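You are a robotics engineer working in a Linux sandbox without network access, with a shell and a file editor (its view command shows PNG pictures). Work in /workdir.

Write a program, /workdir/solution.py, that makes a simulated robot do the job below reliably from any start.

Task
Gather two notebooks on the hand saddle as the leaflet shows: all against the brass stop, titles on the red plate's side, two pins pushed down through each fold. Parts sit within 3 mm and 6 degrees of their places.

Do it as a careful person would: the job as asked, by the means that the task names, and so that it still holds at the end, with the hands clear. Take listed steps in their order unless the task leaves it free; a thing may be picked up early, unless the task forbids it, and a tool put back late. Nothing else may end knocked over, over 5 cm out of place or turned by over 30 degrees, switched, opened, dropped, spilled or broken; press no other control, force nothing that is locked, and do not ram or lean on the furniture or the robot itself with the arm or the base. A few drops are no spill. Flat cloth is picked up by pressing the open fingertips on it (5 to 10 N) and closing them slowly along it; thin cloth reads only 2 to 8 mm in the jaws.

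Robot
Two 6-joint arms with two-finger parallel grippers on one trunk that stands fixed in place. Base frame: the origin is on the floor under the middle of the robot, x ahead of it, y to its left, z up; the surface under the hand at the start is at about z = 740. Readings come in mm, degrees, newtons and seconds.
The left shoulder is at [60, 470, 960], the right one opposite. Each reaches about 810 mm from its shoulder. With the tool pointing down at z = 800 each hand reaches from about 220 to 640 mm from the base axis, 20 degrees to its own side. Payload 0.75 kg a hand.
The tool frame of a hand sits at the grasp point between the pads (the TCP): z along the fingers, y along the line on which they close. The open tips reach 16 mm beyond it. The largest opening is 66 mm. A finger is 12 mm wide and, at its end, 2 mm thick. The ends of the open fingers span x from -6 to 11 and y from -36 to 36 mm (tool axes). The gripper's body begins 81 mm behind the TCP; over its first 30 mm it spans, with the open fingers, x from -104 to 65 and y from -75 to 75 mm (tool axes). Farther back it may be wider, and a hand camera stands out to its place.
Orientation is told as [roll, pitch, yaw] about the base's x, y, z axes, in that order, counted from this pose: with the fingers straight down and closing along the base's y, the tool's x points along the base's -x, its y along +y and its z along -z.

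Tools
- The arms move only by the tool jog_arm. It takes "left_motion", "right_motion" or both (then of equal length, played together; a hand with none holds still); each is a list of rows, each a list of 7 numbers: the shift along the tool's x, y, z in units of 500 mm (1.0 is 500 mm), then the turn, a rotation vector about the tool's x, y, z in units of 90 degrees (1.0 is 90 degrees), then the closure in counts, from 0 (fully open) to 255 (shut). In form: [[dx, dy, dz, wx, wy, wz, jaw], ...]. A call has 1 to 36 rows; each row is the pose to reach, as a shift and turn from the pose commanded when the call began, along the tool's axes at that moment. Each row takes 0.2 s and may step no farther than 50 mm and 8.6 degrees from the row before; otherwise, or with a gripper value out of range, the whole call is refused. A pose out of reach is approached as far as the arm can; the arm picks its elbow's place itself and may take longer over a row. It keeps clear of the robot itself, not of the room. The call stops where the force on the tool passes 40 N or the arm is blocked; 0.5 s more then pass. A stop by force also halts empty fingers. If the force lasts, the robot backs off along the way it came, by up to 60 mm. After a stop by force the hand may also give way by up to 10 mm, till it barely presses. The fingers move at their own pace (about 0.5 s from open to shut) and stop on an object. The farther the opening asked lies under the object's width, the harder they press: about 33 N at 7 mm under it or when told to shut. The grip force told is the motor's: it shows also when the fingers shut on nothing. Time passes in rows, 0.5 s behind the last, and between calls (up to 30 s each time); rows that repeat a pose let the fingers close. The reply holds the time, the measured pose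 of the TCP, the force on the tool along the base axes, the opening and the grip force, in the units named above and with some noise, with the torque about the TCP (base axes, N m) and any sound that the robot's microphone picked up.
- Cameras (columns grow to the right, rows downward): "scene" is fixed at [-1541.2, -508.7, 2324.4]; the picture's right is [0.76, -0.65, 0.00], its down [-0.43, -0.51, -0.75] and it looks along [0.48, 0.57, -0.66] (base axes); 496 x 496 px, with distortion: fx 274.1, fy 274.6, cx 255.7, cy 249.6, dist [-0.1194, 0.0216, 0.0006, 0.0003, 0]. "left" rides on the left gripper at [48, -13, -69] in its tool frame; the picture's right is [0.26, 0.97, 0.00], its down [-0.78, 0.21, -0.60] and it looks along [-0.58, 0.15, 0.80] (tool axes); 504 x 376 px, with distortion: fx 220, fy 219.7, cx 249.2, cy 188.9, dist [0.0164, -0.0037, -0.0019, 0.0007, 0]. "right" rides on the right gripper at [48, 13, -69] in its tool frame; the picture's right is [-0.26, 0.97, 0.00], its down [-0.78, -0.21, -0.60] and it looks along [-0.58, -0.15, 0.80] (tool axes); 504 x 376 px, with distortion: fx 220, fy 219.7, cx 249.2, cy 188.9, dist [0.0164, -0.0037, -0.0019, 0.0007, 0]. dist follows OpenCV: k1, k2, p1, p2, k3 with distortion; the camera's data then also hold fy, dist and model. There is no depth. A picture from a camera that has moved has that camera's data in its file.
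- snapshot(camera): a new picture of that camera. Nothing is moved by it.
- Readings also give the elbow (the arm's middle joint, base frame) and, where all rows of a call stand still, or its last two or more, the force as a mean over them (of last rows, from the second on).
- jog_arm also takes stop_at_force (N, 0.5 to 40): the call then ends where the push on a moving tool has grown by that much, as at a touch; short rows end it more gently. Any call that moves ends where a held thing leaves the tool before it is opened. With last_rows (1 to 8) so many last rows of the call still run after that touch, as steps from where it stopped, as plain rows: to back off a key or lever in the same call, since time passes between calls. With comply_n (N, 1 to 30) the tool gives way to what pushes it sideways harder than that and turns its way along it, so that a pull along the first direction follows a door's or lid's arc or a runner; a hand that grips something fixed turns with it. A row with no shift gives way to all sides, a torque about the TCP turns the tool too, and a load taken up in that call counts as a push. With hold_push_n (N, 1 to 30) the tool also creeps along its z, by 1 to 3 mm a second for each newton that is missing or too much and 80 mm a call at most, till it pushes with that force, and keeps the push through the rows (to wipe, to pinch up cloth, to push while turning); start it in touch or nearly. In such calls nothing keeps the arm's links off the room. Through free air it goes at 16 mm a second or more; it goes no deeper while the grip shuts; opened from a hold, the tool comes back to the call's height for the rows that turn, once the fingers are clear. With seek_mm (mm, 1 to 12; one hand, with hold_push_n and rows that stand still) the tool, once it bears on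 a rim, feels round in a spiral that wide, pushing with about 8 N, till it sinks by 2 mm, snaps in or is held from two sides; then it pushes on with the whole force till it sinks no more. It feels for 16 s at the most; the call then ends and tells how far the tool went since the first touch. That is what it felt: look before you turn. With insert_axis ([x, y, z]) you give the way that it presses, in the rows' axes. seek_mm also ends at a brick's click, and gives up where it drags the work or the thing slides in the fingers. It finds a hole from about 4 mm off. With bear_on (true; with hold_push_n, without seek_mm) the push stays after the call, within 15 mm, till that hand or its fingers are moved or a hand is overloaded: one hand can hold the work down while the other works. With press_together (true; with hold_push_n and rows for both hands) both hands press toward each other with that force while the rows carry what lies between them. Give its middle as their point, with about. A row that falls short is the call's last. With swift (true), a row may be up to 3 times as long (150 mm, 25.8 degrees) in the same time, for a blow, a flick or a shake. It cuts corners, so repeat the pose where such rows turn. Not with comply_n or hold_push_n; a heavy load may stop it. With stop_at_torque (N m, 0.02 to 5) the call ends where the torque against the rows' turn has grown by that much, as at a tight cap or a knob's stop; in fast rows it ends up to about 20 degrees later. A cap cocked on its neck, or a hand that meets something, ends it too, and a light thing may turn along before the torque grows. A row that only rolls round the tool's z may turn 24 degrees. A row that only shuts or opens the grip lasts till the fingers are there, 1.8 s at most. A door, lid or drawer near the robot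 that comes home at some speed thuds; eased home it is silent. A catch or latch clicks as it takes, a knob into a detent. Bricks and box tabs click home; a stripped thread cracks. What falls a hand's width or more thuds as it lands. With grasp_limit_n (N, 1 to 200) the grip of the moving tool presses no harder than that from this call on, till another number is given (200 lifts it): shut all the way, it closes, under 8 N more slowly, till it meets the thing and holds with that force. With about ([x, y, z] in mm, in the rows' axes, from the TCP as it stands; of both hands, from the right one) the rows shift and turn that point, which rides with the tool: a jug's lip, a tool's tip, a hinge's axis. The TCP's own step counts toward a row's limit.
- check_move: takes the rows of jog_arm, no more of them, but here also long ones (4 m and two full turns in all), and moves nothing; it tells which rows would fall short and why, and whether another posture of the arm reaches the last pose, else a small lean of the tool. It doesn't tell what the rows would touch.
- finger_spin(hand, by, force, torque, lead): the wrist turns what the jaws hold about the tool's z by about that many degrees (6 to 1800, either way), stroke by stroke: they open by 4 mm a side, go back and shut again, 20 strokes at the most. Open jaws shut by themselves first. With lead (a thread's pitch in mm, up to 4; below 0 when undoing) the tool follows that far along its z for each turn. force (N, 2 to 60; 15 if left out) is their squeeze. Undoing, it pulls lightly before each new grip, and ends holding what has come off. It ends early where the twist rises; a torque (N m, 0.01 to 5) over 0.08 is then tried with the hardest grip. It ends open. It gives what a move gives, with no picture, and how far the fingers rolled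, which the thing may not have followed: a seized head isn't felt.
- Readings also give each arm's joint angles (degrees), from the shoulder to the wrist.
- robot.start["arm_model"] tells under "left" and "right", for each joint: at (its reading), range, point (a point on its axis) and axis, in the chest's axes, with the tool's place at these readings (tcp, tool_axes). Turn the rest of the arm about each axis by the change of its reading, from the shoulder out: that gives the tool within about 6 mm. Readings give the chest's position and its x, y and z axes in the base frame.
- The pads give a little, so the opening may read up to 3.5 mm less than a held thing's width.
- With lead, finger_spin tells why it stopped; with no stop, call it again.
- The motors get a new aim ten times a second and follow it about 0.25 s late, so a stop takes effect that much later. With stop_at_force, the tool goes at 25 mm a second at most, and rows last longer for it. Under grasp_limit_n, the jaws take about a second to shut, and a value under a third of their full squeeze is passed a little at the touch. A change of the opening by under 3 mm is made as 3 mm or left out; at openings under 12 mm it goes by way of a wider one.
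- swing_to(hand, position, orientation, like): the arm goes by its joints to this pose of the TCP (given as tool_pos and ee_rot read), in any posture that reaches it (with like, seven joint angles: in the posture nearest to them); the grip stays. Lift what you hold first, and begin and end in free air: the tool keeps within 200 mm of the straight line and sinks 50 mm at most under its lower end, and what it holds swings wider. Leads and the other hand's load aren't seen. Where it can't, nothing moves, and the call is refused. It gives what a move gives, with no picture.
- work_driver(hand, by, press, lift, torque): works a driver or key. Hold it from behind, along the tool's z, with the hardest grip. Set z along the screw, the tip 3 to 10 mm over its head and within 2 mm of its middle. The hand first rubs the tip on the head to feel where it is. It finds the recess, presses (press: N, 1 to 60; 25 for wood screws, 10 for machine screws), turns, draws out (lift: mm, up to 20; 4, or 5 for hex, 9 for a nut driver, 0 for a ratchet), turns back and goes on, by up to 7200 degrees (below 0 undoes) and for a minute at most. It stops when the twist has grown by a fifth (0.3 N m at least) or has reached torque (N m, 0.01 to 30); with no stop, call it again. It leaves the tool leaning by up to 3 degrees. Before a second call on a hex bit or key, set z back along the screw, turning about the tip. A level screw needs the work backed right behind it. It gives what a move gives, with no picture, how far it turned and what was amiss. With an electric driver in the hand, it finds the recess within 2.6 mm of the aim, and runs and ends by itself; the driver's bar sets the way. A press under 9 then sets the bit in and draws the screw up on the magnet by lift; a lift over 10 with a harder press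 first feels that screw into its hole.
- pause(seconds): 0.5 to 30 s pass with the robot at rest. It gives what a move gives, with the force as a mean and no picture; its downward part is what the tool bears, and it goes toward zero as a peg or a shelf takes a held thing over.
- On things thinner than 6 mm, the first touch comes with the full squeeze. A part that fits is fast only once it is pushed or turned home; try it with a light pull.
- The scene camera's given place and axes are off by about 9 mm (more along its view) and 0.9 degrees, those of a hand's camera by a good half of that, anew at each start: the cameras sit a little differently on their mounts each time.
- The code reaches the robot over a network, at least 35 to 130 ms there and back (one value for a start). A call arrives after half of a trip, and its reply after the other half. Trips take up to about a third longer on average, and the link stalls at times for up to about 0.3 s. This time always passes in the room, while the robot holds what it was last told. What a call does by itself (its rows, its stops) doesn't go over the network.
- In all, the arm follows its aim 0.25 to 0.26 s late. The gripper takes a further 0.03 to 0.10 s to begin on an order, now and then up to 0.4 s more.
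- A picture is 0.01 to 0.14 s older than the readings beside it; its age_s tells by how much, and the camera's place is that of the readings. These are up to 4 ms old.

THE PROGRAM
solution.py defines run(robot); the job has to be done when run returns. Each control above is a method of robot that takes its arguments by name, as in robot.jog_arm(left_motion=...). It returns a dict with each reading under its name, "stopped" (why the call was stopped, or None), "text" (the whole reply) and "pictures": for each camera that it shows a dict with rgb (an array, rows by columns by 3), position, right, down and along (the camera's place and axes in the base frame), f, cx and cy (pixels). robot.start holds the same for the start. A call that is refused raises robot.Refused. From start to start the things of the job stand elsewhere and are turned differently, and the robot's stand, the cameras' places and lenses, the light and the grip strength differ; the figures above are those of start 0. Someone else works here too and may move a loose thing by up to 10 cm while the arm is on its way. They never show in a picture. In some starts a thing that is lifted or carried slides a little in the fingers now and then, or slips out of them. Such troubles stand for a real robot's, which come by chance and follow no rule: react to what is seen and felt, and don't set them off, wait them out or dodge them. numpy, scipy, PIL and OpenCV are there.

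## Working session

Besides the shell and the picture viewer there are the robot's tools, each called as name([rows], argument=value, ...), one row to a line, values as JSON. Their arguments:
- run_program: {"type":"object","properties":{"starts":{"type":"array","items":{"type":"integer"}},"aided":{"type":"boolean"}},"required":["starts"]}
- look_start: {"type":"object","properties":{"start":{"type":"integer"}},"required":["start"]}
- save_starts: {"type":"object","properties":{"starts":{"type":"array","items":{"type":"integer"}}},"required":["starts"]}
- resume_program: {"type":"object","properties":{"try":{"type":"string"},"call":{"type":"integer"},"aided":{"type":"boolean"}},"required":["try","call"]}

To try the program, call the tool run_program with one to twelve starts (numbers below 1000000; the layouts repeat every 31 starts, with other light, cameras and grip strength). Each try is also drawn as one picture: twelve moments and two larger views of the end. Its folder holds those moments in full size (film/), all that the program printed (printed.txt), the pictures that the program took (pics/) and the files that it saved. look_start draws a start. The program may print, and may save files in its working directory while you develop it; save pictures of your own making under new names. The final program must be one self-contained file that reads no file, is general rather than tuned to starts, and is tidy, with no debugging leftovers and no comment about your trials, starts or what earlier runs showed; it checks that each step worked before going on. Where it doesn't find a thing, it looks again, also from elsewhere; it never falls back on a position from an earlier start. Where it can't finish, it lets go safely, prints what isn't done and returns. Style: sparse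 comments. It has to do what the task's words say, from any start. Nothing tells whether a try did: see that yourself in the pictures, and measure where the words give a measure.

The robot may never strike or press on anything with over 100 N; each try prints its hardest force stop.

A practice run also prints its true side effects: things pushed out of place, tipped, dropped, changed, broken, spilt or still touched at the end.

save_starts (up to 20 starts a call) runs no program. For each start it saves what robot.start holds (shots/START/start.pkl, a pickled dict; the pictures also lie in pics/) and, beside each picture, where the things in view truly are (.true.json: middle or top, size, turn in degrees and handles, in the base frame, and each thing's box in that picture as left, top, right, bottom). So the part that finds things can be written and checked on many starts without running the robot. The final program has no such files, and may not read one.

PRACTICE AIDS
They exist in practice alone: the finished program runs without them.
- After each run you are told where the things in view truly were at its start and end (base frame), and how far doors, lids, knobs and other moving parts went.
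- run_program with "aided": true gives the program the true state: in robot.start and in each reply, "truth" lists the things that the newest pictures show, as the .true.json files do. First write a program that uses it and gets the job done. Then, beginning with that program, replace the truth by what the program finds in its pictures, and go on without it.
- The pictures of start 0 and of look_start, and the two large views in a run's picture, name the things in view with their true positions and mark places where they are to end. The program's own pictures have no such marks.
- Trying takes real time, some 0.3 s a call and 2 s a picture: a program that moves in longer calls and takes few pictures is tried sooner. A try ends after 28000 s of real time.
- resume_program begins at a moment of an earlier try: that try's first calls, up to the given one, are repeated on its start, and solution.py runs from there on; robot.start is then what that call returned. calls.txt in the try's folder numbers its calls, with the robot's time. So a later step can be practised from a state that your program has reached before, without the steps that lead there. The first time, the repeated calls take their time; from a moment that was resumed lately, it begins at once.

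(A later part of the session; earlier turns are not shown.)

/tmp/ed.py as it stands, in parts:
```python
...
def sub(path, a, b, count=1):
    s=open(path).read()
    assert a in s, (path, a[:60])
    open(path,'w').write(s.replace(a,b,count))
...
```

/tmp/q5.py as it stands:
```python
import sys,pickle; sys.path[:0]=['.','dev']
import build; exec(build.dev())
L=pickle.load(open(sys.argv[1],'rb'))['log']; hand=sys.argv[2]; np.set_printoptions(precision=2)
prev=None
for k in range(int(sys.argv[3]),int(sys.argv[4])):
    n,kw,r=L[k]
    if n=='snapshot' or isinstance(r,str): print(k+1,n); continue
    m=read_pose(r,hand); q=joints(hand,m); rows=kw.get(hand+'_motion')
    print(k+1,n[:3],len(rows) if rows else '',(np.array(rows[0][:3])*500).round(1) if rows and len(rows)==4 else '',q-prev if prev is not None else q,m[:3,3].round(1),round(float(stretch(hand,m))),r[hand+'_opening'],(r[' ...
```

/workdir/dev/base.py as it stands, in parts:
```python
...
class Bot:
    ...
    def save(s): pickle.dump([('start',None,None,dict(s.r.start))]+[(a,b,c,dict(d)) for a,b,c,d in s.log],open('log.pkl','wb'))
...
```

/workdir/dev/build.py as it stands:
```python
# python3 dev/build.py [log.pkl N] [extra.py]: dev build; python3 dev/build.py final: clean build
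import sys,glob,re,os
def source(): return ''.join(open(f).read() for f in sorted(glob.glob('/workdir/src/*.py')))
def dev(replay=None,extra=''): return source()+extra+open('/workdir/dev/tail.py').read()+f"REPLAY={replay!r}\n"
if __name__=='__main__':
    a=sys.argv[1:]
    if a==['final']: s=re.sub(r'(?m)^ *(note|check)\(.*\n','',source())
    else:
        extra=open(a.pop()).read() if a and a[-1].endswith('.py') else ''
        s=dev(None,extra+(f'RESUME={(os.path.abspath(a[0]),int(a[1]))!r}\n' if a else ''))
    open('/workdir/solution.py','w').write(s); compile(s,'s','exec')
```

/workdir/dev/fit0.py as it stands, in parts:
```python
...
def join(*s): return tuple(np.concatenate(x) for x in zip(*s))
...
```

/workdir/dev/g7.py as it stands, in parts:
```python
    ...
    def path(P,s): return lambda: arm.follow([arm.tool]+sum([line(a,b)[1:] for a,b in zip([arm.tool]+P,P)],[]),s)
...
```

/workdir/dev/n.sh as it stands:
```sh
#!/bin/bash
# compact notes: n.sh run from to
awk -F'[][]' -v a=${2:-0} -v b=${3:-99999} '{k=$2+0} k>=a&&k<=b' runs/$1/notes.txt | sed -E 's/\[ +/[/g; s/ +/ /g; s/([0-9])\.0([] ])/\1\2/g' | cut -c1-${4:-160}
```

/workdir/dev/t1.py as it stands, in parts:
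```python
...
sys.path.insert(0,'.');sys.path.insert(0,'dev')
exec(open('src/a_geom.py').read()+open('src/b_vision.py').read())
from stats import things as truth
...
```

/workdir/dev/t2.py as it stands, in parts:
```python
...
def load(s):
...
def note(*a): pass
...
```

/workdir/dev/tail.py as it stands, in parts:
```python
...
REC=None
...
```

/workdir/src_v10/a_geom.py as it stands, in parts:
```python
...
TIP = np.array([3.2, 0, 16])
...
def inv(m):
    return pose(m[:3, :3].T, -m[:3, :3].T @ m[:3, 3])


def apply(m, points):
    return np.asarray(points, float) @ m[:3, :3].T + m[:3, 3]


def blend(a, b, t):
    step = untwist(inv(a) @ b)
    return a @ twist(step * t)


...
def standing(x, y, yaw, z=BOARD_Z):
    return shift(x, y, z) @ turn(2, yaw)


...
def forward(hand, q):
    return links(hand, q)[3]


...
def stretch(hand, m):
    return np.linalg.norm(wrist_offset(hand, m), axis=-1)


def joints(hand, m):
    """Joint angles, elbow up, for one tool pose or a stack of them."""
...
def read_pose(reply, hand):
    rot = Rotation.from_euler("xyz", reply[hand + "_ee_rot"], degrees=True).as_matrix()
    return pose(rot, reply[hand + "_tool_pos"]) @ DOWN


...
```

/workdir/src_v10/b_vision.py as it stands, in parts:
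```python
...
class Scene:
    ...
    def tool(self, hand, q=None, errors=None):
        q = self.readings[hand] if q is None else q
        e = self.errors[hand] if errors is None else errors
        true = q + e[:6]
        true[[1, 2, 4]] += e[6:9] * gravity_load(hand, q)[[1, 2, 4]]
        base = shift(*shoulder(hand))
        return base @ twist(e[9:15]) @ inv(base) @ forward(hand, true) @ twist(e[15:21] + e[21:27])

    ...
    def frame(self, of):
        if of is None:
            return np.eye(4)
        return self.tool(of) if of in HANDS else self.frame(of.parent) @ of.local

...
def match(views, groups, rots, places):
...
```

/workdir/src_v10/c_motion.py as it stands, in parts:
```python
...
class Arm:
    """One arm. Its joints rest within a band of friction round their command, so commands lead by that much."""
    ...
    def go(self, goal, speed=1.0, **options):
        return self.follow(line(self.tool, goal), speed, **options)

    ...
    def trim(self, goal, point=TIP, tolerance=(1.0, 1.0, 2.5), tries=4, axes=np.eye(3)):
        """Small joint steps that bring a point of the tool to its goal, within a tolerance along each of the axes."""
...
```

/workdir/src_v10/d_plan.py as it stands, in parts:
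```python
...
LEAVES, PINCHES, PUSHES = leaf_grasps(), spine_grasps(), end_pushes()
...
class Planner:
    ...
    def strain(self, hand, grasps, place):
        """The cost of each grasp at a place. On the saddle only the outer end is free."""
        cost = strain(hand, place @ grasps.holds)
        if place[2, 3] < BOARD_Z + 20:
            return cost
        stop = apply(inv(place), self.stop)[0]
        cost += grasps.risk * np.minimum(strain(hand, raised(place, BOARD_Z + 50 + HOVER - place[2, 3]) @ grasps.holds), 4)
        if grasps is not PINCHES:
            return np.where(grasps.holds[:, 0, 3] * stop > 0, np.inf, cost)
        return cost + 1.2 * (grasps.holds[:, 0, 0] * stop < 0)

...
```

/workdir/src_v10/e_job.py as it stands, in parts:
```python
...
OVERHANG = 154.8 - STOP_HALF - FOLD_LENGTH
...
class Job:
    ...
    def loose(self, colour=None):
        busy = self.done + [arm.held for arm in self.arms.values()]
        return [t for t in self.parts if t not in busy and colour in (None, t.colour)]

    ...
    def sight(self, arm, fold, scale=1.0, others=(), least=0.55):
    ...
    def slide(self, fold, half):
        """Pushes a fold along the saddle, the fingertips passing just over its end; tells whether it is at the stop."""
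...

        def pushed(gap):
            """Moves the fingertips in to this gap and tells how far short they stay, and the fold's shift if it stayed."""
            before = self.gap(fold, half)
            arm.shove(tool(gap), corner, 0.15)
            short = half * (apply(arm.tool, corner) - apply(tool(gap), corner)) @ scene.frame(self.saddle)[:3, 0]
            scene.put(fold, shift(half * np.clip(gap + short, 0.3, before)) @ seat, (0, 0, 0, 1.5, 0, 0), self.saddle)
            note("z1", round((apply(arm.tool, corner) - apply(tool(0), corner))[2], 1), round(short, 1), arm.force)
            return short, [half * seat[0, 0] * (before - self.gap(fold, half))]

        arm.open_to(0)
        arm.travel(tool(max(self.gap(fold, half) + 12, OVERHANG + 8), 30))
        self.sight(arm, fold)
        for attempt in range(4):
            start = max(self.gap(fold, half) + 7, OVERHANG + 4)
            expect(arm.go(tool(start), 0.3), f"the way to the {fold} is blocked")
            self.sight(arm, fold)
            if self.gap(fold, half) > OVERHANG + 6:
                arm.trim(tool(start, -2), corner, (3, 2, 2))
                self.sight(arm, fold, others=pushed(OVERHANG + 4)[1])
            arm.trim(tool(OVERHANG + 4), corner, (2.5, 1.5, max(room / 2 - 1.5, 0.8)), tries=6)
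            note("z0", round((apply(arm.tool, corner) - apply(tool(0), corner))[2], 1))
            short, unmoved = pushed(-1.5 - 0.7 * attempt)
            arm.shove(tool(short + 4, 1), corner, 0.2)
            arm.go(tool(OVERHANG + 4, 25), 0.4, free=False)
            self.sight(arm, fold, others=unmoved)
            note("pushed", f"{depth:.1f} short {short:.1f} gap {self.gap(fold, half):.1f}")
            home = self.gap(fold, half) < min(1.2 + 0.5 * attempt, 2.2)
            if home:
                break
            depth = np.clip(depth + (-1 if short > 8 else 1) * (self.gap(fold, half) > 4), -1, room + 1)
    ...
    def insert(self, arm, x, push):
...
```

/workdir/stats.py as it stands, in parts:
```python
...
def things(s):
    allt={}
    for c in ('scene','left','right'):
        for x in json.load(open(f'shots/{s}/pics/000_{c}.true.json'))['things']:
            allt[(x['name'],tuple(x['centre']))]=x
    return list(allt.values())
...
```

```bash
cd /workdir; dev/n.sh 043_start100 0 170 150
```

```text
[19] survey [4.5, 2.9, 1.6] [1.6, 1.7, 1.6, 1.5, 1.6, 1.6, 1.6, 1.6, 1.4, 1.5, 1.5, 1.5, 1.5]
[19] plan white section 1 right 3.7 True LEAF along-32 across-20 off-65 cam+1 [0 -0 180 106 -0 48]
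[21] pick white sup0.98/47 S0.55/11 est[278.4 117.9 40.9] rpy[-2.5 7.6 72.4] true[280.1 116.8 41] y72 t8
[23] pick white sup0.90/60 S0.60/15 est[278.8 118.4 41.2] rpy[-2.4 7.9 72.8] true[280.1 116.8 41] y72 t8
[25] pick white sup1.00/61 S0.56/16 est[278.9 118.3 40.8] rpy[-2.7 7.6 72.6] true[280.1 116.8 41] y72 t8
[26] leaf 0.5
[29] held white sup1.00/60 S0.50/2 est[281.8 117.5 89.5] rpy[-3 7.4 72.3] true[283.1 116 90] y72 t8 hand[69.7 17.8 27.6] F[-0.1 0.8 -5.2] o0.5
[32] held white sup1.00/60 S0.82/39 est[107.2 1.8 193.9] rpy[-0.7 0.2 0] true[108 1.8 194] y0 t0 hand[69.2 13.3 29.1] F[12.7 4.7 -1.4] o0.5
[32] saddle 39 0.82
[34] held white sup1.00/60 S0.74/42 est[104.4 -0.6 140.8] rpy[-0.4 0.3 0] true[105.1 -0.3 142] y0 t0 hand[69.8 13.2 28.2] F[2.1 0.3 2.9] o0.5
[36] held white sup0.98/60 S0.88/49 est[105.5 -1.5 103] rpy[-0.2 0 0.3] true[106.1 -1.3 104] y0 t0 hand[69.8 13.2 28.4] F[1.7 0.5 1.9] o0.5
[40] left white sup1.00/42 S0.85/67 est[106.1 0.1 84] rpy[0 -0 0] true[106.1 -0.3 84] y0 t0
[40] slide plan white section right 0.1 along-21 across32 off-73 cam+1
[42] pick white sup0.97/40 S0.60/15 est[106.6 0.2 84] rpy[0.1 -0 0] true[106.1 -0.3 84] y0 t0
[44] pick white sup0.95/62 S0.53/19 est[106.2 0.2 84] rpy[0.2 0 0] true[106.1 -0.3 84] y0 t0
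[46] z1 4.3 0.8 [4.4 2.7 1.2]
[47] pick white sup0.97/64 S0.67/45 est[94 0 84] rpy[0 0 0] true[95 0.3 84] y0 t0
[53] z0 0.8
[55] z1 9.3 5.1 [-0.8 -1.9 -0.7]
[57] ASTRAY [36.1 21.5 108.6 173.3 2.3 -127.9] [36.5 21.1 96.7 -3.1 24.6 49.7]
[59] refit 0.41 0.72 80 [0.6 8.1 0.7]
[59] odd wood0.00/31
[59] pick white sup0.63/63 S0.72/80 est[84.8 -0.1 84] rpy[-0.1 -0 0] true[89.1 -0.9 84] y0 t0
[59] pushed 2.3 short 5.1 gap 10.8
[60] ASTRAY [36 21.6 108.6 161.6 2.1 -116.3] [34.6 22.9 99.7 0.2 19.6 44.9]
[61] TROUBLE the way to the white section is blocked
[62] passage 17.3 1080 57
[63] ASTRAY [15.1 -15.5 105.9 4.8 93.3 -60.7] [15.4 -19.1 105.2 -7.5 99.4 -55.7]
[64] TROUBLE the right arm was stopped on its way
[83] survey [9.2, 7.0, 2.8] [1.5, 1.6, 1.6, 1.6, 1.6, 1.6, 1.6, 1.7, 1.4, 1.5, 1.5, 1.5, 1.5]
[83] slide plan white section right 0.1 along-21 across32 off-73 cam+1
[85] pick white sup0.98/43 S0.52/29 est[89.1 -0.5 84.4] rpy[0.6 -0.2 0.2] true[89.1 -0.9 84] y0 t0
[87] pick white sup0.93/61 S0.79/42 est[89 -0.6 84.5] rpy[0.4 -0 0.2] true[89.1 -0.9 84] y0 t0
[93] z0 0.9
[94] z1 3 1.8 [3.1 3.5 0.7]
[97] pick white sup0.97/32 S0.93/59 est[74.5 0.1 84] rpy[0.1 0 0] true[75.1 -0.4 84] y0 t0
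[97] pushed 2.3 short 1.8 gap 0.5
[98] plan white section -1 left 1.8 True LEAF along-40 across20 off-65 cam+1 [0 0 0 -106 -0 48]
[101] pick white sup0.92/53 S0.00/0 est[-364 -171 43.3] rpy[0.2 0.2 10.7] true[-364.3 -169.8 43] y11 t0
[103] pick white sup0.93/61 S0.00/0 est[-363.7 -171 43.5] rpy[0.3 -0.1 10.7] true[-364.3 -169.8 43] y11 t0
[105] pick white sup0.94/71 S0.00/0 est[-363.8 -171.1 43.5] rpy[0.4 -0.1 10.7] true[-364.3 -169.8 43] y11 t0
[108] leaf 0.5
[111] held white sup0.93/69 S0.00/0 est[-362.6 -173.4 91.4] rpy[1.9 0.1 10.1] true[-364.2 -171.8 92] y10 t1 hand[64.1 -14.7 48.3] F[-0.1 0.6 -5.6] o0.
[113] held white sup0.91/70 S0.67/84 est[-108 -1.2 189.7] rpy[1.1 0.3 0.1] true[-108 -0.8 191] y0 t0 hand[65.4 -13.6 48.8] F[-9 2.4 -0.8] o0.5
[113] saddle 84 0.67
[115] held white sup0.91/70 S0.75/80 est[-107.7 0.4 140.6] rpy[1.3 -0 -0.2] true[-108.1 1.2 142] y0 t0 hand[65.4 -13.8 48.4] F[0.3 0 2] o0.5
[117] held white sup0.96/70 S0.91/70 est[-108 0.1 105.1] rpy[1.2 -0.1 -0.3] true[-108.1 1.2 106] y-1 t0 hand[65.5 -14.2 48.7] F[1.2 0.1 1.9] o0.5
[121] left white sup1.00/51 S0.94/90 est[-103.1 0.1 84] rpy[0 0 0] true[-102.1 0.4 84] y0 t0
[121] slide plan white section left 0.1 along-21 across-32 off-73 cam+1
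[123] pick white sup0.86/51 S0.72/18 est[-102.7 0.1 84] rpy[0 0.1 -0] true[-102.1 0.4 84] y0 t0
[125] pick white sup0.90/73 S0.71/17 est[-102.9 0.3 84.1] rpy[-0.1 0.1 -0] true[-102.1 0.4 84] y0 t0
[127] z1 2.2 0.5 [3.5 -1.6 -0.3]
[128] OVERSHOOT 0.28283642147093246
[128] pick white sup0.97/72 S0.92/39 est[-88.9 0.1 84] rpy[-0.1 0 -0] true[-89.1 -0.1 84] y0 t0
[130] z0 -0.2
[132] z1 3.3 2.5 [1.6 -0.4 -0.9]
[136] pick white sup0.98/48 S0.94/72 est[-81.1 0.1 84] rpy[-0.1 0 -0] true[-81.1 0.2 84] y0 t0
[136] pushed 2.3 short 2.5 gap 7.1
[138] pick white sup0.98/62 S1.00/85 est[-81.1 0.2 84.1] rpy[-0.2 0.1 -0] true[-81.1 0.2 84] y0 t0
[138] z0 0.7
[139] z1 1.2 0.1 [3.1 -0.7 -0.3]
[142] pick white sup0.98/45 S0.99/73 est[-73.5 0.1 84] rpy[-0.1 0 -0] true[-74 -0.6 84] y0 t0
[142] pushed 3.3 short 0.1 gap -0.4
[143] plan yellow section -1 left 3.7 True LEAF along-40 across20 off-69 cam+1 [0 0 0 -106 -0 52]
[145] pick yellow sup0.98/53 S0.85/127 est[-344.1 87.3 42.8] rpy[0.5 0.3 67.9] true[-343.3 88.1 43] y68 t0
[147] pick yellow sup0.98/60 S0.77/114 est[-344 87.2 43.2] rpy[0.5 -0.1 67.9] true[-343.3 88.1 43] y68 t0
[149] pick yellow sup0.97/72 S0.82/104 est[-344 87.4 43.2] rpy[0.4 0.2 68] true[-343.3 88.1 43] y68 t0
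[151] leaf 0.3
[154] held yellow sup1.00/66 S0.79/140 est[-345.8 88.2 90.9] rpy[1.4 0.1 68.2] true[-345.3 89 92] y68 t1 hand[59.9 -13.3 58.1] F[1 0.4 -5.5] o0.3
[156] held yellow sup0.94/66 S0.73/85 est[-108.4 -2.5 192.9] rpy[0.5 0.4 -0.5] true[-108 -1.8 193] y-1 t0 hand[61.1 -14.9 59.5] F[-9.6 1.5 -1.6] o0.3
[156] saddle 102 0.77
[158] held yellow sup0.95/65 S0.88/84 est[-107.8 0.7 144.3] rpy[0.8 0 -0.1] true[-107.1 1.3 145] y0 t0 hand[62 -14.5 59.2] F[0.2 -0.1 2.7] o0.3
[160] held yellow sup0.94/65 S0.76/74 est[-107.7 0.6 109.8] rpy[0.7 -0.1 -0.1] true[-107.1 1.3 110] y0 t0 hand[61.7 -14.7 59.4] F[1 0.2 2.1] o0.3
[164] left yellow sup0.98/50 S0.90/89 est[-107.9 0.2 88] rpy[-0 0 -0] true[-107.1 0.3 88] y0 t0
[164] slide plan yellow section left 0.1 along-21 across-32 off-73 cam+1
[166] pick yellow sup0.92/51 S0.70/10 est[-108 0.2 88] rpy[-0.1 0 -0] true[-107.1 0.3 88] y0 t0
[168] pick yellow sup0.85/73 S0.71/7 est[-108.2 0.3 88] rpy[-0.2 0 -0] true[-107.1 0.3 88] y0 t0
[170] z1 1.1 1.6 [3.3 -0.2 -1.6]
```

```bash
cd /workdir; export OMP_NUM_THREADS=1; cat > /tmp/z1.py <<'EOF'
import sys,pickle,re,glob; sys.path[:0]=['.','dev']
import build; exec(build.dev())
np.set_printoptions(precision=1)
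rows=[]
for d in sorted(glob.glob(f'runs/{sys.argv[1]}*')):
    L=pickle.load(open(d+'/log.pkl','rb'))['log']; hand=None; z0=None
    for l in open(d+'/notes.txt'):
        m=re.match(r'\[(\d+)\] (\S+) (.*)',l)
        if not m: continue
        n=int(m[1]); w=m[3].split()
        if m[2]=='slide': hand=w[3]; desc=' '.join(w[5:7])
        if m[2]=='z0': z0=float(w[0])
        if m[2]=='z1':
            k=n-2
            while L[k][0]=='snapshot': k-=1
            if L[n-1][0]!='jog_arm': continue
            a,b=(joints(hand,read_pose(L[j][2],hand)) for j in (k,n-1))
            rows.append((d[-3:],n,hand[0],z0,float(w[0]),float(w[1]),a,b-a,stretch(hand,forward(hand,a)),desc)); z0=None
if len(sys.argv)>2:
  for r in rows[:int(sys.argv[2])]: print(*r[:6],r[6][[1,2,3,4]].round(),r[7],round(r[8]),r[9])
for name,sel in (('long',lambda r:r[3] is None),('short',lambda r:r[3] is not None)):
    R=[r for r in rows if sel(r)]; print(name,len(R),'z1',np.percentile([r[4] for r in R],[5,25,50,75,95]),'short',np.percentile([r[5] for r in R],[5,25,50,75,95]),'q5',np.percentile([r[6][4] for r in R],[5,25,50,75,95]),'dq2',np.percentile([r[7][1] for r in R],[5,25,50,75,95]))
EOF
python3 /tmp/z1.py 043 45; cat runs/043*/notes.txt | grep -c pushed;  cat runs/043*/notes.txt | grep -c "slide plan"
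```

```text
100 46 r None 4.3 0.8 [ 21.0 103.0   0.0  18.0] [  2.2   0.0   5.3  -1.8 -15.8   3.0] 421 along-21 across32
100 55 r 0.8 9.3 5.1 [ 22.0 108.0 167.0   1.0] [ 0.4 -0.0 -0.0 11.4  0.5  5.3] 402 along-21 across32
100 94 r 0.9 3.0 1.8 [ 23.0 100.0  -3.0  18.0] [  0.9  -0.0   4.9   2.5 -13.8  -1.9] 432 along-21 across32
100 127 l None 2.2 0.5 [ 20.0 105.0  27.0  19.0] [ 3.5 -0.1  2.2  0.6 -9.1  1.6] 412 along-21 across-32
100 132 l -0.2 3.3 2.5 [ 20.0 111.0 173.0   1.0] [   0.1   -0.1    0.1 -328.7    1.2 -335.9] 390 along-21 across-32
100 139 l 0.7 1.2 0.1 [ 22.0 103.0  22.0  19.0] [ 2.6 -0.2  3.0  0.7 -9.0  0.5] 423 along-21 across-32
100 170 l None 1.1 1.6 [ 20.0 106.0  27.0  20.0] [  4.6  -0.1   3.5  -1.7 -12.6   4.3] 411 along-21 across-32
100 172 l 1.5 3.3 2.1 [ 19.0 109.0  26.0   7.0] [   2.9   -0.1    2.7 -176.8   -4.6 -182.1] 398 along-21 across-32
100 179 l 1.0 -0.7 2.0 [ 21.0 103.0  21.0  20.0] [ 2.4 -0.1  3.2  0.4 -9.3  0.8] 423 along-21 across-32
100 185 l 0.8 0.1 1.5 [ 21.0 103.0  22.0  19.0] [  2.7  -0.1   3.3  -0.3 -10.0   1.9] 422 along-21 across-32
100 232 r None 4.1 0.9 [ 21.0 103.0   1.0  19.0] [  2.1   0.0   5.3  -3.8 -16.0   5.3] 423 along21 across-32
100 238 r -0.2 6.4 1.6 [  22.0  108.0 -136.0    2.0] [  0.1  -0.0  -0.3 -36.7  -0.4 -58.7] 402 along21 across-32
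100 245 r 1.6 2.6 1.3 [24.0 99.0 -4.0 20.0] [  0.8  -0.0   4.3   0.9 -12.2   0.1] 438 along21 across-32
100 276 r None 4.7 2.3 [ 21.0 103.0   1.0  19.0] [  2.0  -0.0   5.4  -2.4 -16.2   3.8] 422 along21 across-32
100 281 r -2.3 8.2 -1.1 [ 22.0 108.0 -87.0   2.0] [ -0.4  -0.0  -0.2 -89.9   0.1 -27.0] 403 along21 across-32
100 379 l None 2.5 0.5 [ 19.0 106.0  28.0  20.0] [  5.1  -0.1   3.3   0.1 -13.3   3.0] 409 along21 across32
100 381 l 2.9 4.4 2.9 [ 19.0 110.0  28.0   7.0] [   2.9   -0.1    2.7 -172.0   -3.7 -186.8] 396 along21 across32
100 389 l 0.8 1.6 1.0 [ 21.0 103.0  23.0  20.0] [  3.0  -0.0   3.6  -0.1 -11.2   1.7] 422 along21 across32
100 441 l None 1.8 1.9 [ 19.0 106.0  28.0  20.0] [  3.8  -0.1   2.8   1.2 -10.9   1.0] 412 along-21 across-32
100 446 l 0.4 4.4 2.8 [ 19.0 111.0 167.0   0.0] [   0.1   -0.1    0.0 -319.6    1.1 -330.6] 388 along-21 across-32
100 455 l 2.0 1.9 0.5 [ 20.0 102.0  22.0  21.0] [ 2.6 -0.0  3.1  0.6 -9.6  0.6] 424 along-21 across-32
100 503 r None 3.4 2.7 [ 20.0 103.0  -0.0  19.0] [  1.9  -0.0   5.5   2.8 -16.6  -1.8] 422 along21 across-32
100 512 r 5.9 10.0 4.7 [ 20.0 108.0 147.0   1.0] [   0.4   -0.0   -0.0 -324.0    0.8   20.9] 401 along21 across-32
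100 520 r 4.3 3.9 0.5 [22.0 99.0 -4.0 21.0] [  0.8  -0.1   6.2  -2.6 -16.3   3.1] 437 along21 across-32
100 526 r 3.3 3.0 2.6 [23.0 99.0 -4.0 21.0] [  0.8   0.0   5.1  -2.2 -13.8   3.0] 438 along21 across-32
101 86 r None 3.0 -0.3 [33.0 84.0  1.0 26.0] [ 1.1  0.1  1.8 -0.2 -6.9  1.0] 487 along21 across-32
101 90 r 0.7 3.1 2.0 [33.0 86.0  1.0 20.0] [  1.3  -0.0   5.3   1.0 -15.1  -0.2] 481 along21 across-32
101 123 l None 0.2 0.4 [24.0 99.0 27.0 22.0] [  4.4  -0.1   3.4   0.0 -11.8   2.0] 438 along21 across32
101 132 l -0.8 2.0 2.1 [  24.0  106.0 -168.0    0.0] [   0.2   -0.0   -0.0   19.8    0.1 -334.4] 412 along21 across32
101 141 l -0.7 1.3 1.5 [26.0 95.0 21.0 23.0] [ 2.0  0.0  1.7  0.5 -6.3  0.6] 451 along21 across32
101 148 l -0.6 2.0 2.1 [26.0 95.0 21.0 23.0] [ 2.1 -0.1  2.1  0.1 -7.5  0.9] 451 along21 across32
101 179 l None 1.2 0.8 [24.0 99.0 28.0 23.0] [  5.5  -0.0   4.4  -0.1 -15.3   2.8] 438 along-21 across-32
101 182 l 0.8 4.2 2.3 [  24.0  105.0 -147.0    1.0] [  0.0  -0.0   0.2 -10.3   0.3  -5.0] 412 along-21 across-32
101 189 l 2.1 -0.2 1.5 [26.0 94.0 20.0 24.0] [ 2.0 -0.1  2.9  1.3 -7.9 -0.2] 453 along-21 across-32
101 283 r None 5.1 -1.4 [32.0 85.0  2.0 26.0] [  2.1  -0.0   3.3   0.2 -11.4   0.9] 484 along21 across-32
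101 291 r 2.1 5.3 3.3 [31.0 88.0  2.0 19.0] [  1.5  -0.1   5.4   0.1 -15.3   0.8] 476 along21 across-32
101 297 r None 3.1 -1.1 [33.0 83.0  6.0 27.0] [ 1.4  0.1  0.6  0.0 -4.2  1.0] 491 along21 across-32
101 301 r 2.4 2.2 0.3 [33.0 84.0  7.0 23.0] [  2.1  -0.0   4.1  -1.3 -11.4   2.1] 489 along21 across-32
101 332 r None 3.2 1.7 [31.0 85.0  3.0 26.0] [  2.2   0.0   3.8  -1.3 -12.6   2.7] 483 along21 across-32
101 378 r 1.2 3.0 1.3 [33.0 82.0 -0.0 27.0] [  1.2  -0.0   3.5  -1.4 -10.6   2.2] 494 along21 across-32
101 411 l None 2.1 -0.1 [24.0 97.0 25.0 24.0] [ 3.8 -0.0  2.5  1.5 -9.8  0.5] 443 along21 across32
101 413 l 2.2 2.1 1.7 [ 24.0 100.0  27.0  14.0] [  3.0  -0.0   3.8   1.7 -11.4   0.0] 433 along21 across32
101 419 l 0.7 -0.2 1.3 [26.0 95.0 20.0 23.0] [ 2.2  0.0  2.6  0.0 -8.0  1.3] 451 along21 across32
101 450 l None 2.0 0.2 [23.0 98.0 26.0 24.0] [  5.7  -0.1   3.9  -0.7 -14.7   3.7] 439 along-21 across-32
101 453 l 2.5 3.2 1.8 [  23.0  106.0 -150.0    1.0] [ -0.0  -0.0   0.2 -12.5   0.4   4.7] 412 along-21 across-32
long 83 z1 [-1.1  1.0  2.0  3.0  4.7] short [-1.0  0.2  0.9  2.1  3.1] q5 [17.7 19.5 22.8 26.0 44.0] dq2 [-0.1 -0.1 -0.0  0.0  0.1]
short 167 z1 [-1.0  0.5  2.0  3.8  8.1] short [ 0.2  1.4  2.1  3.5 10.2] q5 [ 0.8 13.2 20.2 26.8 42.8] dq2 [-0.2 -0.1 -0.0 -0.0  0.1]
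166
90
```

```bash
cd /workdir; export OMP_NUM_THREADS=1; cat > dev/g10.py <<'EOF'
# true x of folds on the saddle over time: prints moves away from the stop. python3 dev/g10.py RUN...
import sys,pickle,glob; sys.path[:0]=['.','dev']
import build; exec(build.dev())
for a in sys.argv[1:]:
  for d in sorted(glob.glob(f'runs/{a}*')):
    L=pickle.load(open(d+'/log.pkl','rb'))['log']; last={}; o=[]; S=None
    for k,(n,kw,r) in enumerate(L):
        if n!='snapshot' or isinstance(r,str) or not r.get('truth'): continue
        T=r['truth']; T=T['things'] if isinstance(T,dict) else T
        S=next((x for x in T if x['name'].endswith('saddle')),None)
        if not S: continue
        B=inv(standing(*S['centre'][:2],S['yaw']))
        for x in T:
            c=apply(B,x['centre'])
            if 'folded' in x['name'] and abs(c[1])<4 and 82<c[2]<99 and x['tilt']<5:
                key=(x['name'].split()[0],int(np.sign(c[0]))); g=abs(c[0])-74
                if key in last and g>last[key][0]+2.2: o.append(f"{key[0]}{key[1]:+d} {last[key][0]:.0f}->{g:.0f}@{last[key][1]}-{k+1}")
                last[key]=(g,k+1)
    print(d[5:],*o,sep=' | ')
EOF
python3 dev/g10.py 043 042 041 040
```

```text
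043_start100 | white+1 1->30@138-142
043_start101
043_start103
043_start104
043_start93
043_start95 | white+1 1->4@138-142
043_start96
043_start97 | white+1 0->3@116-123
043_start98 | white-1 1->7@156-163 | purple+1 1->3@879-881
043_start99
042_start46
042_start47 | white+1 0->17@87-91
042_start50
042_start51 | white+1 1->19@102-111
042_start55
042_start59
042_start63
042_start71
041_start36
040_start32
040_start36
040_start40 | white+1 2->8@92-95 | white+1 -1->2@140-145 | white+1 1->3@341-344
040_start45
```

```bash
cd /workdir; cat > dev/x2.py <<'EOF'

_shove=Arm.shove
def tell(tag,arm):
    REC.snapshot(camera='scene'); T=REC.truth; S=next(x for x in T if x['name'].endswith('saddle')); B=inv(standing(*S['centre'][:2],S['yaw']))
    note(tag,apply(inv(arm.scene.frame(arm.scene.things[1])),apply(arm.tool,TIP)),arm.force,S['centre'],[(apply(B,x['centre']),x['tilt']) for x in T if x['name'].startswith('white')])
def shove(self,goal,point,speed):
    a=self.tool
    for t in (.25,.5,.75,.88,1): _shove(self,blend(a,goal,t),point,speed); tell(f'sh{t}',self)
Arm.shove=shove
def assemble(job):
    fold=[t for t in job.loose('white')][0]; job.slide(fold,-1); raise EndOfLog
Job.assemble=assemble
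EOF
python3 dev/build.py runs/043_start100/log.pkl 121 dev/x2.py; python3 /tmp/q5.py runs/043_start100/log.pkl left 124 143
```

```text
125 snapshot
126 jog 4 [-2.00 -2.20 -5.00] [ 25.70  20.15 105.49  27.16  18.98  10.37] [518.30 216.50 889.30] 412 0.0 
127 jog 9  [ 3.46 -0.08  2.24  0.55 -9.12  1.60] [517.60 196.40 893.00] 403 0.0 
128 snapshot
129 jog 4 [ 2.10  3.60 -1.60] [-0.08  0.05  0.43  2.35  0.70 -2.63] [513.50 196.70 888.90] 402 0.0 
130 jog 4 [-3.20 -0.10  0.40] [-0.20 -0.01 -0.45 -0.84  0.52  0.85] [515.30 197.30 890.70] 404 0.0 
131 jog 36  [  3.18  -0.02   3.31 143.78 -10.57 161.84] [514.60 184.80 894.10] 390 0.0 
132 jog 8  [   0.08   -0.08    0.08 -328.68    1.19 -335.94] [517.30 185.40 897.10] 390 0.0 
133 jog 4 [-3.40  4.20 -0.50] [-0.51 -0.04  0.41  2.65  0.79 -2.64] [519.90 191.20 896.60] 388 0.0 
134 jog 36  [ -1.08  -0.67  -0.86 199.17  -1.69 237.33] [521.50 195.10 901.10] 392 0.0 
135 jog 15  [ -2.47  -0.47  -9.14 -27.22  22.63 -50.41] [517.40 196.60 915.70] 427 0.0 
136 snapshot
137 jog 6  [ 0.16  2.79  1.26  3.24 -4.00 -3.51] [518.60 195.10 890.30] 423 0.0 
138 snapshot
139 jog 8  [ 2.60 -0.19  2.97  0.68 -8.98  0.47] [516.70 180.80 890.90] 411 0.0 
140 jog 4 [-5.30  0.90 -1.50] [-0.68  0.00 -0.99 -0.00  3.49 -0.23] [515.20 183.70 890.10] 415 0.0 
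141 jog 5  [-1.94 -2.68 -2.88 -4.21  8.86  3.40] [517.00 196.50 915.10] 426 0.0 
142 snapshot
143 jog 4 [-1.20 -4.10 -7.20] [-0.09 -2.95 -2.09 -2.35  5.22  2.87] [514.60 196.90 945.40] 434 0.0 
```

resume_program(try="043_start100", call=121, aided=true)

```text
start 100: the program ran to its end; ended at 269 s after 50 calls; force stops 0; side effects: none; picture: runs/044_start100/film.png
truly, at the start (base frame, mm): gathering saddle middle [509.0, 23.0, 824.0], turned -92.0 degrees; white folded section middle [353.0, 393.0, 795.0], turned 99.0 degrees; white folded section middle [616.0, -261.0, 793.0], turned -20.0 degrees; yellow folded section middle [339.0, -120.0, 795.0], turned -92.0 degrees; yellow folded section middle [610.0, 363.0, 795.0], turned -24.0 degrees; blue folded section middle [461.0, 315.0, 795.0], turned -92.0 degrees; blue folded section middle [321.0, -361.0, 795.0], turned -93.0 degrees; teal folded cover middle [367.0, 168.0, 795.0], turned -12.0 degrees; purple folded cover middle [436.0, -304.0, 795.0], turned 91.0 degrees; red register pin middle [325.0, 54.0, 782.0], turned -92.0 degrees; red register pin middle [323.0, 4.0, 782.0], turned -92.0 degrees; red register pin middle [379.0, 52.0, 782.0], turned -92.0 degrees; red register pin middle [378.0, 2.0, 782.0], turned -92.0 degrees; gathering board middle [450.0, 25.0, 757.0], turned -92.0 degrees
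truly, at the end (base frame, mm): gathering saddle middle [510.0, 23.0, 824.0], turned -92.0 degrees; white folded section middle [513.0, 102.0, 836.0], turned 88.0 degrees; white folded section middle [507.0, -52.0, 836.0], turned 88.0 degrees; yellow folded section middle [610.0, 363.0, 795.0], turned -24.0 degrees; blue folded section middle [461.0, 315.0, 795.0], turned -92.0 degrees; blue folded section middle [321.0, -361.0, 795.0], turned -93.0 degrees; teal folded cover middle [367.0, 168.0, 795.0], turned -12.0 degrees; purple folded cover middle [436.0, -304.0, 795.0], turned 91.0 degrees; gathering board middle [450.0, 25.0, 757.0], turned -92.0 degrees; gathering leaflet middle [785.0, 65.0, 873.0], turned -96.0 degrees
truly, parts that move: brown mailer right inner wall turns from 90 (shut) to 0 (open) degrees: -0 at the start, -0 to -0 on the way, -0 at the end
Not done, as the way to the white section is blocked. Still to place: white section, yellow section, yellow section, blue section, blue section, teal cover, purple cover, red pin, red pin, red pin, red pin
The hands are not clear yet, as the left arm was stopped on its way.
The hands are not clear yet, as the left arm was stopped on its way.
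The hands are not clear yet, as the left arm was stopped on its way.
GOOD 1 bad white[-79   0  84]a0 yellow[ 149 -166   43]a0 yellow[-343   88   43]a68 blue[-290  -59   43]a0
```

```bash
cd /workdir; dev/n.sh 044_start100 121 175 200 | grep -E "sh|z0|z1|pushed"; cat > /tmp/e3.py <<'EOF'
import sys; sys.path.insert(0,'dev')
from ed import *
M='src/c_motion.py'; J='src/e_job.py'; V='src/b_vision.py'; P='src/d_plan.py'
sub(P,'''        if grasps is not PINCHES:
''','''        if grasps is PUSHES:  # the wrist unbends in a push
            cost += (np.maximum(42 - joints(hand, place @ grasps.holds)[:, 4], 0) / 6) ** 2
        if grasps is not PINCHES:
''')
sub(J,'''        def pushed(gap):''','''        def pushed(gap, last):''')
sub(J,'''            arm.shove(tool(gap), corner, 0.15)
''','''            if last:
                arm.shove(tool(gap, -0.7), corner, 0.15)
            else:
                arm.go(tool(gap, -1), 0.15, free=False)
''')
sub(J,'''                arm.trim(tool(start, -2), corner, (3, 2, 2))
                self.sight(arm, fold, others=pushed(OVERHANG + 4)[1])''','''                self.sight(arm, fold, others=pushed(OVERHANG + 4, False)[1])''')
sub(J,"pushed(-1.5 - 0.7 * attempt)","pushed(-1.5 - 0.7 * attempt, True)")
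EOF
python3 /tmp/e3.py; python3 dev/build.py runs/043_start100/log.pkl 121 dev/x2.py
```

```text
[128] sh0.25 [-173.2 3.8 124.7] [4.8 -2.3 -0.1] [510.0, 23.0, 824] [(array([-93.0, -0.2, 84]), 0), (array([75.1, -0.4, 84]), 0)]
[130] sh0.5 [-169.2 4.4 125.3] [4.8 -1.2 -0.2] [510.0, 23.0, 824] [(array([-93.0, -0.2, 84]), 0), (array([75.1, -0.4, 84]), 0)]
[132] sh0.75 [-165.5 4.5 126.8] [3.7 -1.5 0.4] [510.0, 23.0, 824] [(array([-93.0, -0.2, 84]), 0), (array([75.1, -0.4, 84]), 0)]
[134] sh0.88 [-163.2 4.1 126.5] [4.7 -1.2 -0.6] [510.0, 23.0, 824] [(array([-91.0, -0.2, 84]), 0), (array([75.1, -0.4, 84]), 0)]
[136] sh1 [-162.2 3.9 125.8] [3.8 -1.6 -0.5] [510.0, 23.0, 824] [(array([-90.0, -0.1, 84]), 0), (array([75.1, -0.4, 84]), 0)]
[136] z1 -0.2 0.1 [3.8 -1.6 -0.5]
[137] z0 0.2
[139] sh0.25 [-159.2 3.6 125.1] [5 -1.2 -1.2] [510.0, 23.0, 824] [(array([-87.1, -0.0, 84]), 0), (array([75.1, -0.4, 84]), 0)]
[141] sh0.5 [-154.2 4.1 127.6] [4.1 -1.2 -0.3] [510.0, 23.0, 824] [(array([-82.1, 0.1, 84]), 0), (array([75.1, -0.4, 84]), 0)]
[143] sh0.75 [-150.8 3.9 128.2] [3.4 -1.9 -0.8] [510.0, 23.0, 824] [(array([-79.1, 0.2, 84]), 0), (array([75.1, -0.4, 84]), 0)]
[145] sh0.88 [-148.2 2.7 128.1] [3.4 -0.5 -1.4] [510.0, 23.0, 824] [(array([-79.1, 0.2, 84]), 0), (array([75.1, -0.4, 84]), 0)]
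[147] sh1 [-147.2 2.6 128.7] [4.1 -1.1 0.2] [510.0, 23.0, 824] [(array([-79.1, 0.2, 84]), 0), (array([75.1, -0.4, 84]), 0)]
[147] z1 2.3 1.1 [4.1 -1.1 0.2]
[149] sh0.25 [-148.2 2.2 127.8] [-0.8 -0.2 -1] [510.0, 23.0, 824] [(array([-79.1, 0.2, 84]), 0), (array([75.1, -0.4, 84]), 0)]
[151] sh0.5 [-150.3 3 127.5] [0.8 -0.6 -1.9] [510.0, 23.0, 824] [(array([-79.1, 0.2, 84]), 0), (array([75.1, -0.4, 84]), 0)]
[153] sh0.75 [-151.2 2.6 126.7] [-2.3 0.1 -0.2] [510.0, 23.0, 824] [(array([-79.1, 0.2, 84]), 0), (array([75.1, -0.4, 84]), 0)]
[155] sh0.88 [-153.8 2.8 125.8] [-1.5 -1 -1] [510.0, 23.0, 824] [(array([-79.1, 0.2, 84]), 0), (array([75.1, -0.4, 84]), 0)]
[157] sh1 [-153.7 2.9 126.1] [0.6 -1.1 -2.1] [510.0, 23.0, 824] [(array([-79.1, 0.2, 84]), 0), (array([75.1, -0.4, 84]), 0)]
[161] pushed 2.3 short 1.1 gap 4.0
```

resume_program(try="043_start100", call=121, aided=true)

```text
start 100: the program ran to its end; ended at 230 s after 32 calls; force stops 0; side effects: none; picture: runs/045_start100/film.png
truly, at the start (base frame, mm): gathering saddle middle [509.0, 23.0, 824.0], turned -92.0 degrees; white folded section middle [353.0, 393.0, 795.0], turned 99.0 degrees; white folded section middle [616.0, -261.0, 793.0], turned -20.0 degrees; yellow folded section middle [339.0, -120.0, 795.0], turned -92.0 degrees; yellow folded section middle [610.0, 363.0, 795.0], turned -24.0 degrees; blue folded section middle [461.0, 315.0, 795.0], turned -92.0 degrees; blue folded section middle [321.0, -361.0, 795.0], turned -93.0 degrees; teal folded cover middle [367.0, 168.0, 795.0], turned -12.0 degrees; purple folded cover middle [436.0, -304.0, 795.0], turned 91.0 degrees; red register pin middle [325.0, 54.0, 782.0], turned -92.0 degrees; red register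 pin middle [323.0, 4.0, 782.0], turned -92.0 degrees; red register pin middle [379.0, 52.0, 782.0], turned -92.0 degrees; red register pin middle [378.0, 2.0, 782.0], turned -92.0 degrees; gathering board middle [450.0, 25.0, 757.0], turned -92.0 degrees
truly, at the end (base frame, mm): gathering saddle middle [510.0, 23.0, 824.0], turned -92.0 degrees; white folded section middle [512.0, 97.0, 836.0], turned 88.0 degrees; white folded section middle [507.0, -52.0, 836.0], turned 88.0 degrees; yellow folded section middle [610.0, 363.0, 795.0], turned -24.0 degrees; blue folded section middle [461.0, 315.0, 795.0], turned -92.0 degrees; blue folded section middle [321.0, -361.0, 795.0], turned -93.0 degrees; teal folded cover middle [367.0, 168.0, 795.0], turned -12.0 degrees; purple folded cover middle [436.0, -304.0, 795.0], turned 91.0 degrees; gathering board middle [450.0, 25.0, 757.0], turned -92.0 degrees; gathering leaflet middle [785.0, 65.0, 873.0], turned -96.0 degrees
GOOD 2 bad yellow[-343   88   43]a68 blue[-290  -59   43]a0 blue[ 390 -175   43]a1 teal[-140 -148   43]a80
```

```bash
cd /workdir; dev/n.sh 045_start100 121 275 200 | grep -E "sh|z0|z1|pushed|plan"
```

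```text
[121] slide plan white section left 0.6 along-25 across-11 off-72 cam+1
[126] z1 -2.3 1.1 [-6 3.3 0.9]
[129] z0 -0.3
[131] sh0.25 [-157.5 2.1 124.5] [2.3 0.3 0.6] [510.0, 23.0, 824] [(array([-86.1, -0.0, 84]), 0), (array([75.1, -0.4, 84]), 0)]
[133] sh0.5 [-153.6 1.8 124.3] [3.1 -0.8 0] [510.0, 23.0, 824] [(array([-82.1, 0.1, 84]), 0), (array([75.1, -0.4, 84]), 0)]
[135] sh0.75 [-148.9 3.7 124.8] [3.4 -1.8 0.2] [510.0, 23.0, 824] [(array([-77.1, 0.3, 84]), 0), (array([75.1, -0.4, 84]), 0)]
[137] sh0.88 [-146.4 3.2 124.4] [3.4 -0.8 0.8] [510.0, 23.0, 824] [(array([-75.0, -0.6, 84]), 0), (array([75.1, -0.4, 84]), 0)]
[139] sh1 [-145.3 3 124.5] [3.9 -1.7 -0.2] [510.0, 23.0, 824] [(array([-74.0, -0.6, 84]), 0), (array([75.1, -0.4, 84]), 0)]
[139] z1 0.3 0.5 [3.9 -1.7 -0.2]
[141] sh0.25 [-146.9 1.5 123.8] [-2.8 0.3 -2.7] [510.0, 23.0, 824] [(array([-74.0, -0.6, 84]), 0), (array([75.1, -0.4, 84]), 0)]
[143] sh0.5 [-147.5 2.2 124] [-0.1 -0.8 -0.6] [510.0, 23.0, 824] [(array([-74.0, -0.6, 84]), 0), (array([75.1, -0.4, 84]), 0)]
[145] sh0.75 [-149.1 1.5 124] [-2.9 1.3 -2.7] [510.0, 23.0, 824] [(array([-74.0, -0.6, 84]), 0), (array([75.1, -0.4, 84]), 0)]
[147] sh0.88 [-150.2 1.9 124.2] [-2.4 1.6 -2.1] [510.0, 23.0, 824] [(array([-74.0, -0.6, 84]), 0), (array([75.1, -0.4, 84]), 0)]
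[149] sh1 [-151 2.1 126.2] [-2.9 1.4 -1.7] [510.0, 23.0, 824] [(array([-74.0, -0.6, 84]), 0), (array([75.1, -0.4, 84]), 0)]
[151] pushed 2.3 short 0.5 gap -0.2
```

```bash
cd /workdir; export OMP_NUM_THREADS=1; cat > /tmp/k1.py <<'EOF'
import sys,pickle,glob,re; sys.path[:0]=['.','dev']
import build; exec(build.dev())
for run,a,b in (('043_start100',136,143),('043_start95',136,143),('043_start97',114,124),('043_start98',154,164)):
    L=pickle.load(open(f'runs/{run}/log.pkl','rb'))['log']; print(run)
    for k in range(a-1,b):
        n,kw,r=L[k]
        if n=='snapshot':
            T=r['truth']; T=T['things'] if isinstance(T,dict) else T
            print(' ',k+1,[(x['name'][:5],x['centre'],x['yaw'],x['tilt']) for x in T if x['name'].endswith('saddle') or x['name'].startswith('white')])
        else:
            h='left' if 'left_motion' in kw else 'right'
            print(' ',k+1,len(kw.get(h+'_motion',[])),r[h+'_tool_pos'],r[h+'_wrist_force'],round(r['time'],1),[l for l in r['text'].split('\n') if 'sound' in l.lower() or 'hear' in l.lower()])
EOF
python3 /tmp/k1.py; for r in 95:130:143 97:105:124 98:145:164; do IFS=: read s a b <<< $r; dev/n.sh 043_start$s $a $b 130 | grep -E "z0|z1|pushed"; done
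```

```text
043_start100
  136 [('gathe', [510.0, 23.0, 824.0], -92.0, 0), ('white', [513.0, 104.0, 836.0], 88.0, 0), ('white', [507.0, -52.0, 836.0], 88.0, 0)]
  137 6 [518.6, 195.1, 890.3] [-0.6, -0.2, 3.6] 241.3 []
  138 [('gathe', [510.0, 23.0, 824.0], -92.0, 0), ('white', [513.0, 104.0, 836.0], 88.0, 0), ('white', [507.0, -52.0, 836.0], 88.0, 0)]
  139 8 [516.7, 180.8, 890.9] [3.1, -0.7, -0.3] 243.8 []
  140 4 [515.2, 183.7, 890.1] [-1.8, -0.4, -2.1] 245.3 []
  141 5 [517.0, 196.5, 915.1] [0.3, -0.8, -4.9] 246.9 []
  142 [('gathe', [510.0, 23.0, 824.0], -92.0, 0), ('white', [512.0, 97.0, 836.0], 88.0, 0), ('white', [505.0, -81.0, 836.0], 88.0, 0)]
  143 4 [514.6, 196.9, 945.4] [1.6, -0.2, -5.5] 248.5 []
043_start95
  136 [('gathe', [521.0, 53.0, 824.0], -85.0, 0), ('white', [515.0, 132.0, 836.0], -85.0, 0), ('white', [528.0, -22.0, 836.0], -85.0, 0)]
  137 6 [510.8, 221.8, 885.2] [0.7, -0.9, 3.5] 194.0 []
  138 [('gathe', [521.0, 53.0, 824.0], -85.0, 0), ('white', [515.0, 132.0, 836.0], -85.0, 0), ('white', [528.0, -22.0, 836.0], -85.0, 0)]
  139 7 [512.9, 206.1, 885.9] [4.0, -0.7, 0.5] 196.3 []
  140 4 [512.5, 215.1, 885.7] [0.2, 0.2, -1.3] 197.7 []
  141 5 [510.1, 222.0, 909.1] [1.2, -0.8, -4.4] 199.3 []
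  142 [('gathe', [521.0, 53.0, 824.0], -85.0, 0), ('white', [515.0, 131.0, 836.0], -85.0, 0), ('white', [528.0, -25.0, 836.0], -85.0, 0)]
  143 6 [510.4, 220.9, 885.0] [1.2, 0.2, 3.2] 201.3 []
043_start97
  114 [('gathe', [497.0, -81.0, 824.0], -85.0, 0), ('white', [491.0, -2.0, 836.0], -85.0, 0), ('white', [503.0, -155.0, 836.0], -85.0, 0)]
  115 6 [478.0, 82.8, 889.5] [1.0, -0.2, 2.7] 181.0 []
  116 [('gathe', [497.0, -81.0, 824.0], -85.0, 0), ('white', [491.0, -2.0, 836.0], -85.0, 0), ('white', [503.0, -155.0, 836.0], -85.0, 0)]
  117 4 [476.1, 80.7, 889.5] [0.2, 0.2, -1.3] 182.7 []
  118 4 [478.6, 83.0, 890.4] [0.0, 0.1, -0.4] 184.2 []
  119 4 [476.6, 80.5, 890.8] [-0.4, -0.6, -0.6] 185.6 []
  120 13 [479.4, 67.5, 891.8] [2.1, -3.4, 0.2] 188.9 []
  121 7 [478.3, 72.4, 892.2] [-0.8, 0.6, -0.9] 191.0 []
  122 5 [478.8, 82.8, 914.9] [0.5, -0.5, -4.4] 192.7 []
  123 [('gathe', [497.0, -81.0, 824.0], -85.0, 0), ('white', [491.0, -5.0, 836.0], -85.0, 0), ('white', [503.0, -158.0, 836.0], -85.0, 0)]
  124 4 [478.2, 83.8, 943.8] [0.7, -0.9, -4.6] 194.4 []
043_start98
  154 [('gathe', [578.0, 67.0, 824.0], 118.0, 0), ('white', [540.0, 138.0, 836.0], -62.0, 0), ('white', [613.0, 1.0, 836.0], -62.0, 0)]
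  155 5 [495.2, 199.4, 889.6] [0.2, -1.0, 3.2] 246.7 []
  156 [('gathe', [578.0, 67.0, 824.0], 118.0, 0), ('white', [540.0, 138.0, 836.0], -62.0, 0), ('white', [613.0, 1.0, 836.0], -62.0, 0)]
  157 4 [497.3, 199.9, 893.0] [1.1, -0.4, 1.1] 248.3 []
  158 4 [494.4, 199.9, 892.4] [-1.4, -0.2, 1.3] 249.8 []
  159 4 [493.3, 202.1, 891.0] [1.0, -1.5, -0.2] 251.2 []
  160 11 [501.3, 189.8, 893.5] [0.8, -0.3, 0.5] 254.2 []
  161 5 [497.5, 194.5, 891.3] [0.7, 1.5, -0.2] 255.8 []
  162 5 [492.6, 202.3, 915.1] [1.3, -0.5, -5.3] 257.5 []
  163 [('gathe', [578.0, 67.0, 824.0], 118.0, 0), ('white', [542.0, 134.0, 836.0], -62.0, 0), ('white', [616.0, -4.0, 836.0], -62.0, 0)]
  164 4 [492.3, 204.0, 944.2] [1.9, -0.5, -3.9] 259.2 []
[130] pushed 2.3 short 3.5 gap 9.7
[132] z0 0.2
[133] z1 2.5 2 [3.9 -0.3 1.8]
[136] pushed 3.3 short 2 gap 4.5
[138] z0 0.0
[139] z1 1.9 2.2 [4 -0.7 0.5]
[142] pushed 4.3 short 2.2 gap 3.8
[110] z0 2.0
[111] z1 4.2 5.9 [0 -0.7 -0.1]
[114] pushed 3.3 short 5.9 gap 4.2
[119] z0 -0.3
[120] z1 2.5 2.1 [2.1 -3.4 0.2]
[123] pushed 4.3 short 2.1 gap 1.5
[150] z0 -0.8
[151] z1 8.1 4.1 [-3.4 1.9 1.9]
[154] pushed 2.3 short 4.1 gap 5.5
[159] z0 -0.5
[160] z1 4.3 0.4 [0.8 -0.3 0.5]
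[163] pushed 3.3 short 0.4 gap 1.4
```

```bash
cd /workdir; cat > dev/x3.py <<'EOF'
# replays logged calls row by row with pictures: edit RUN, A, B
import pickle, numpy as np, cv2
from scipy.spatial.transform import Rotation as R
RUN,A,B,HAND='043_start100',139,141,'left'
def P(r):
    m=np.eye(4); m[:3,:3]=R.from_rotvec(np.array(r[3:6])*90,degrees=True).as_matrix(); m[:3,3]=np.array(r[:3])*500; return m
def run(robot):
    L=pickle.load(open(f'/workdir/runs/{RUN}/log.pkl','rb'))['log']; ims=[]; f=open('notes.txt','w')
    for n,kw,_ in L[A-1:B]:
        last=np.eye(4)
        for row in kw[HAND+'_motion']:
            d=np.linalg.inv(last)@P(row); last=P(row)
            r=robot.jog_arm(**{HAND+'_motion':[list(d[:3,3]/500)+list(R.from_matrix(d[:3,:3]).as_rotvec(degrees=True)/90)+[row[6]]]})
            s=robot.snapshot(camera=HAND); T=s['truth']; T=T['things'] if isinstance(T,dict) else T
            ims.append(np.asarray(s['pictures'][HAND]['rgb']))
            print(len(ims),r[HAND+'_tool_pos'],r[HAND+'_wrist_force'],[(x['centre'],x['tilt']) for x in T if x['name'].endswith('saddle') or x['name'].startswith('white')],file=f)
    np.save('ims.npy',np.array(ims))
EOF
cp dev/x3.py solution.py
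```

```text
(no output)
```

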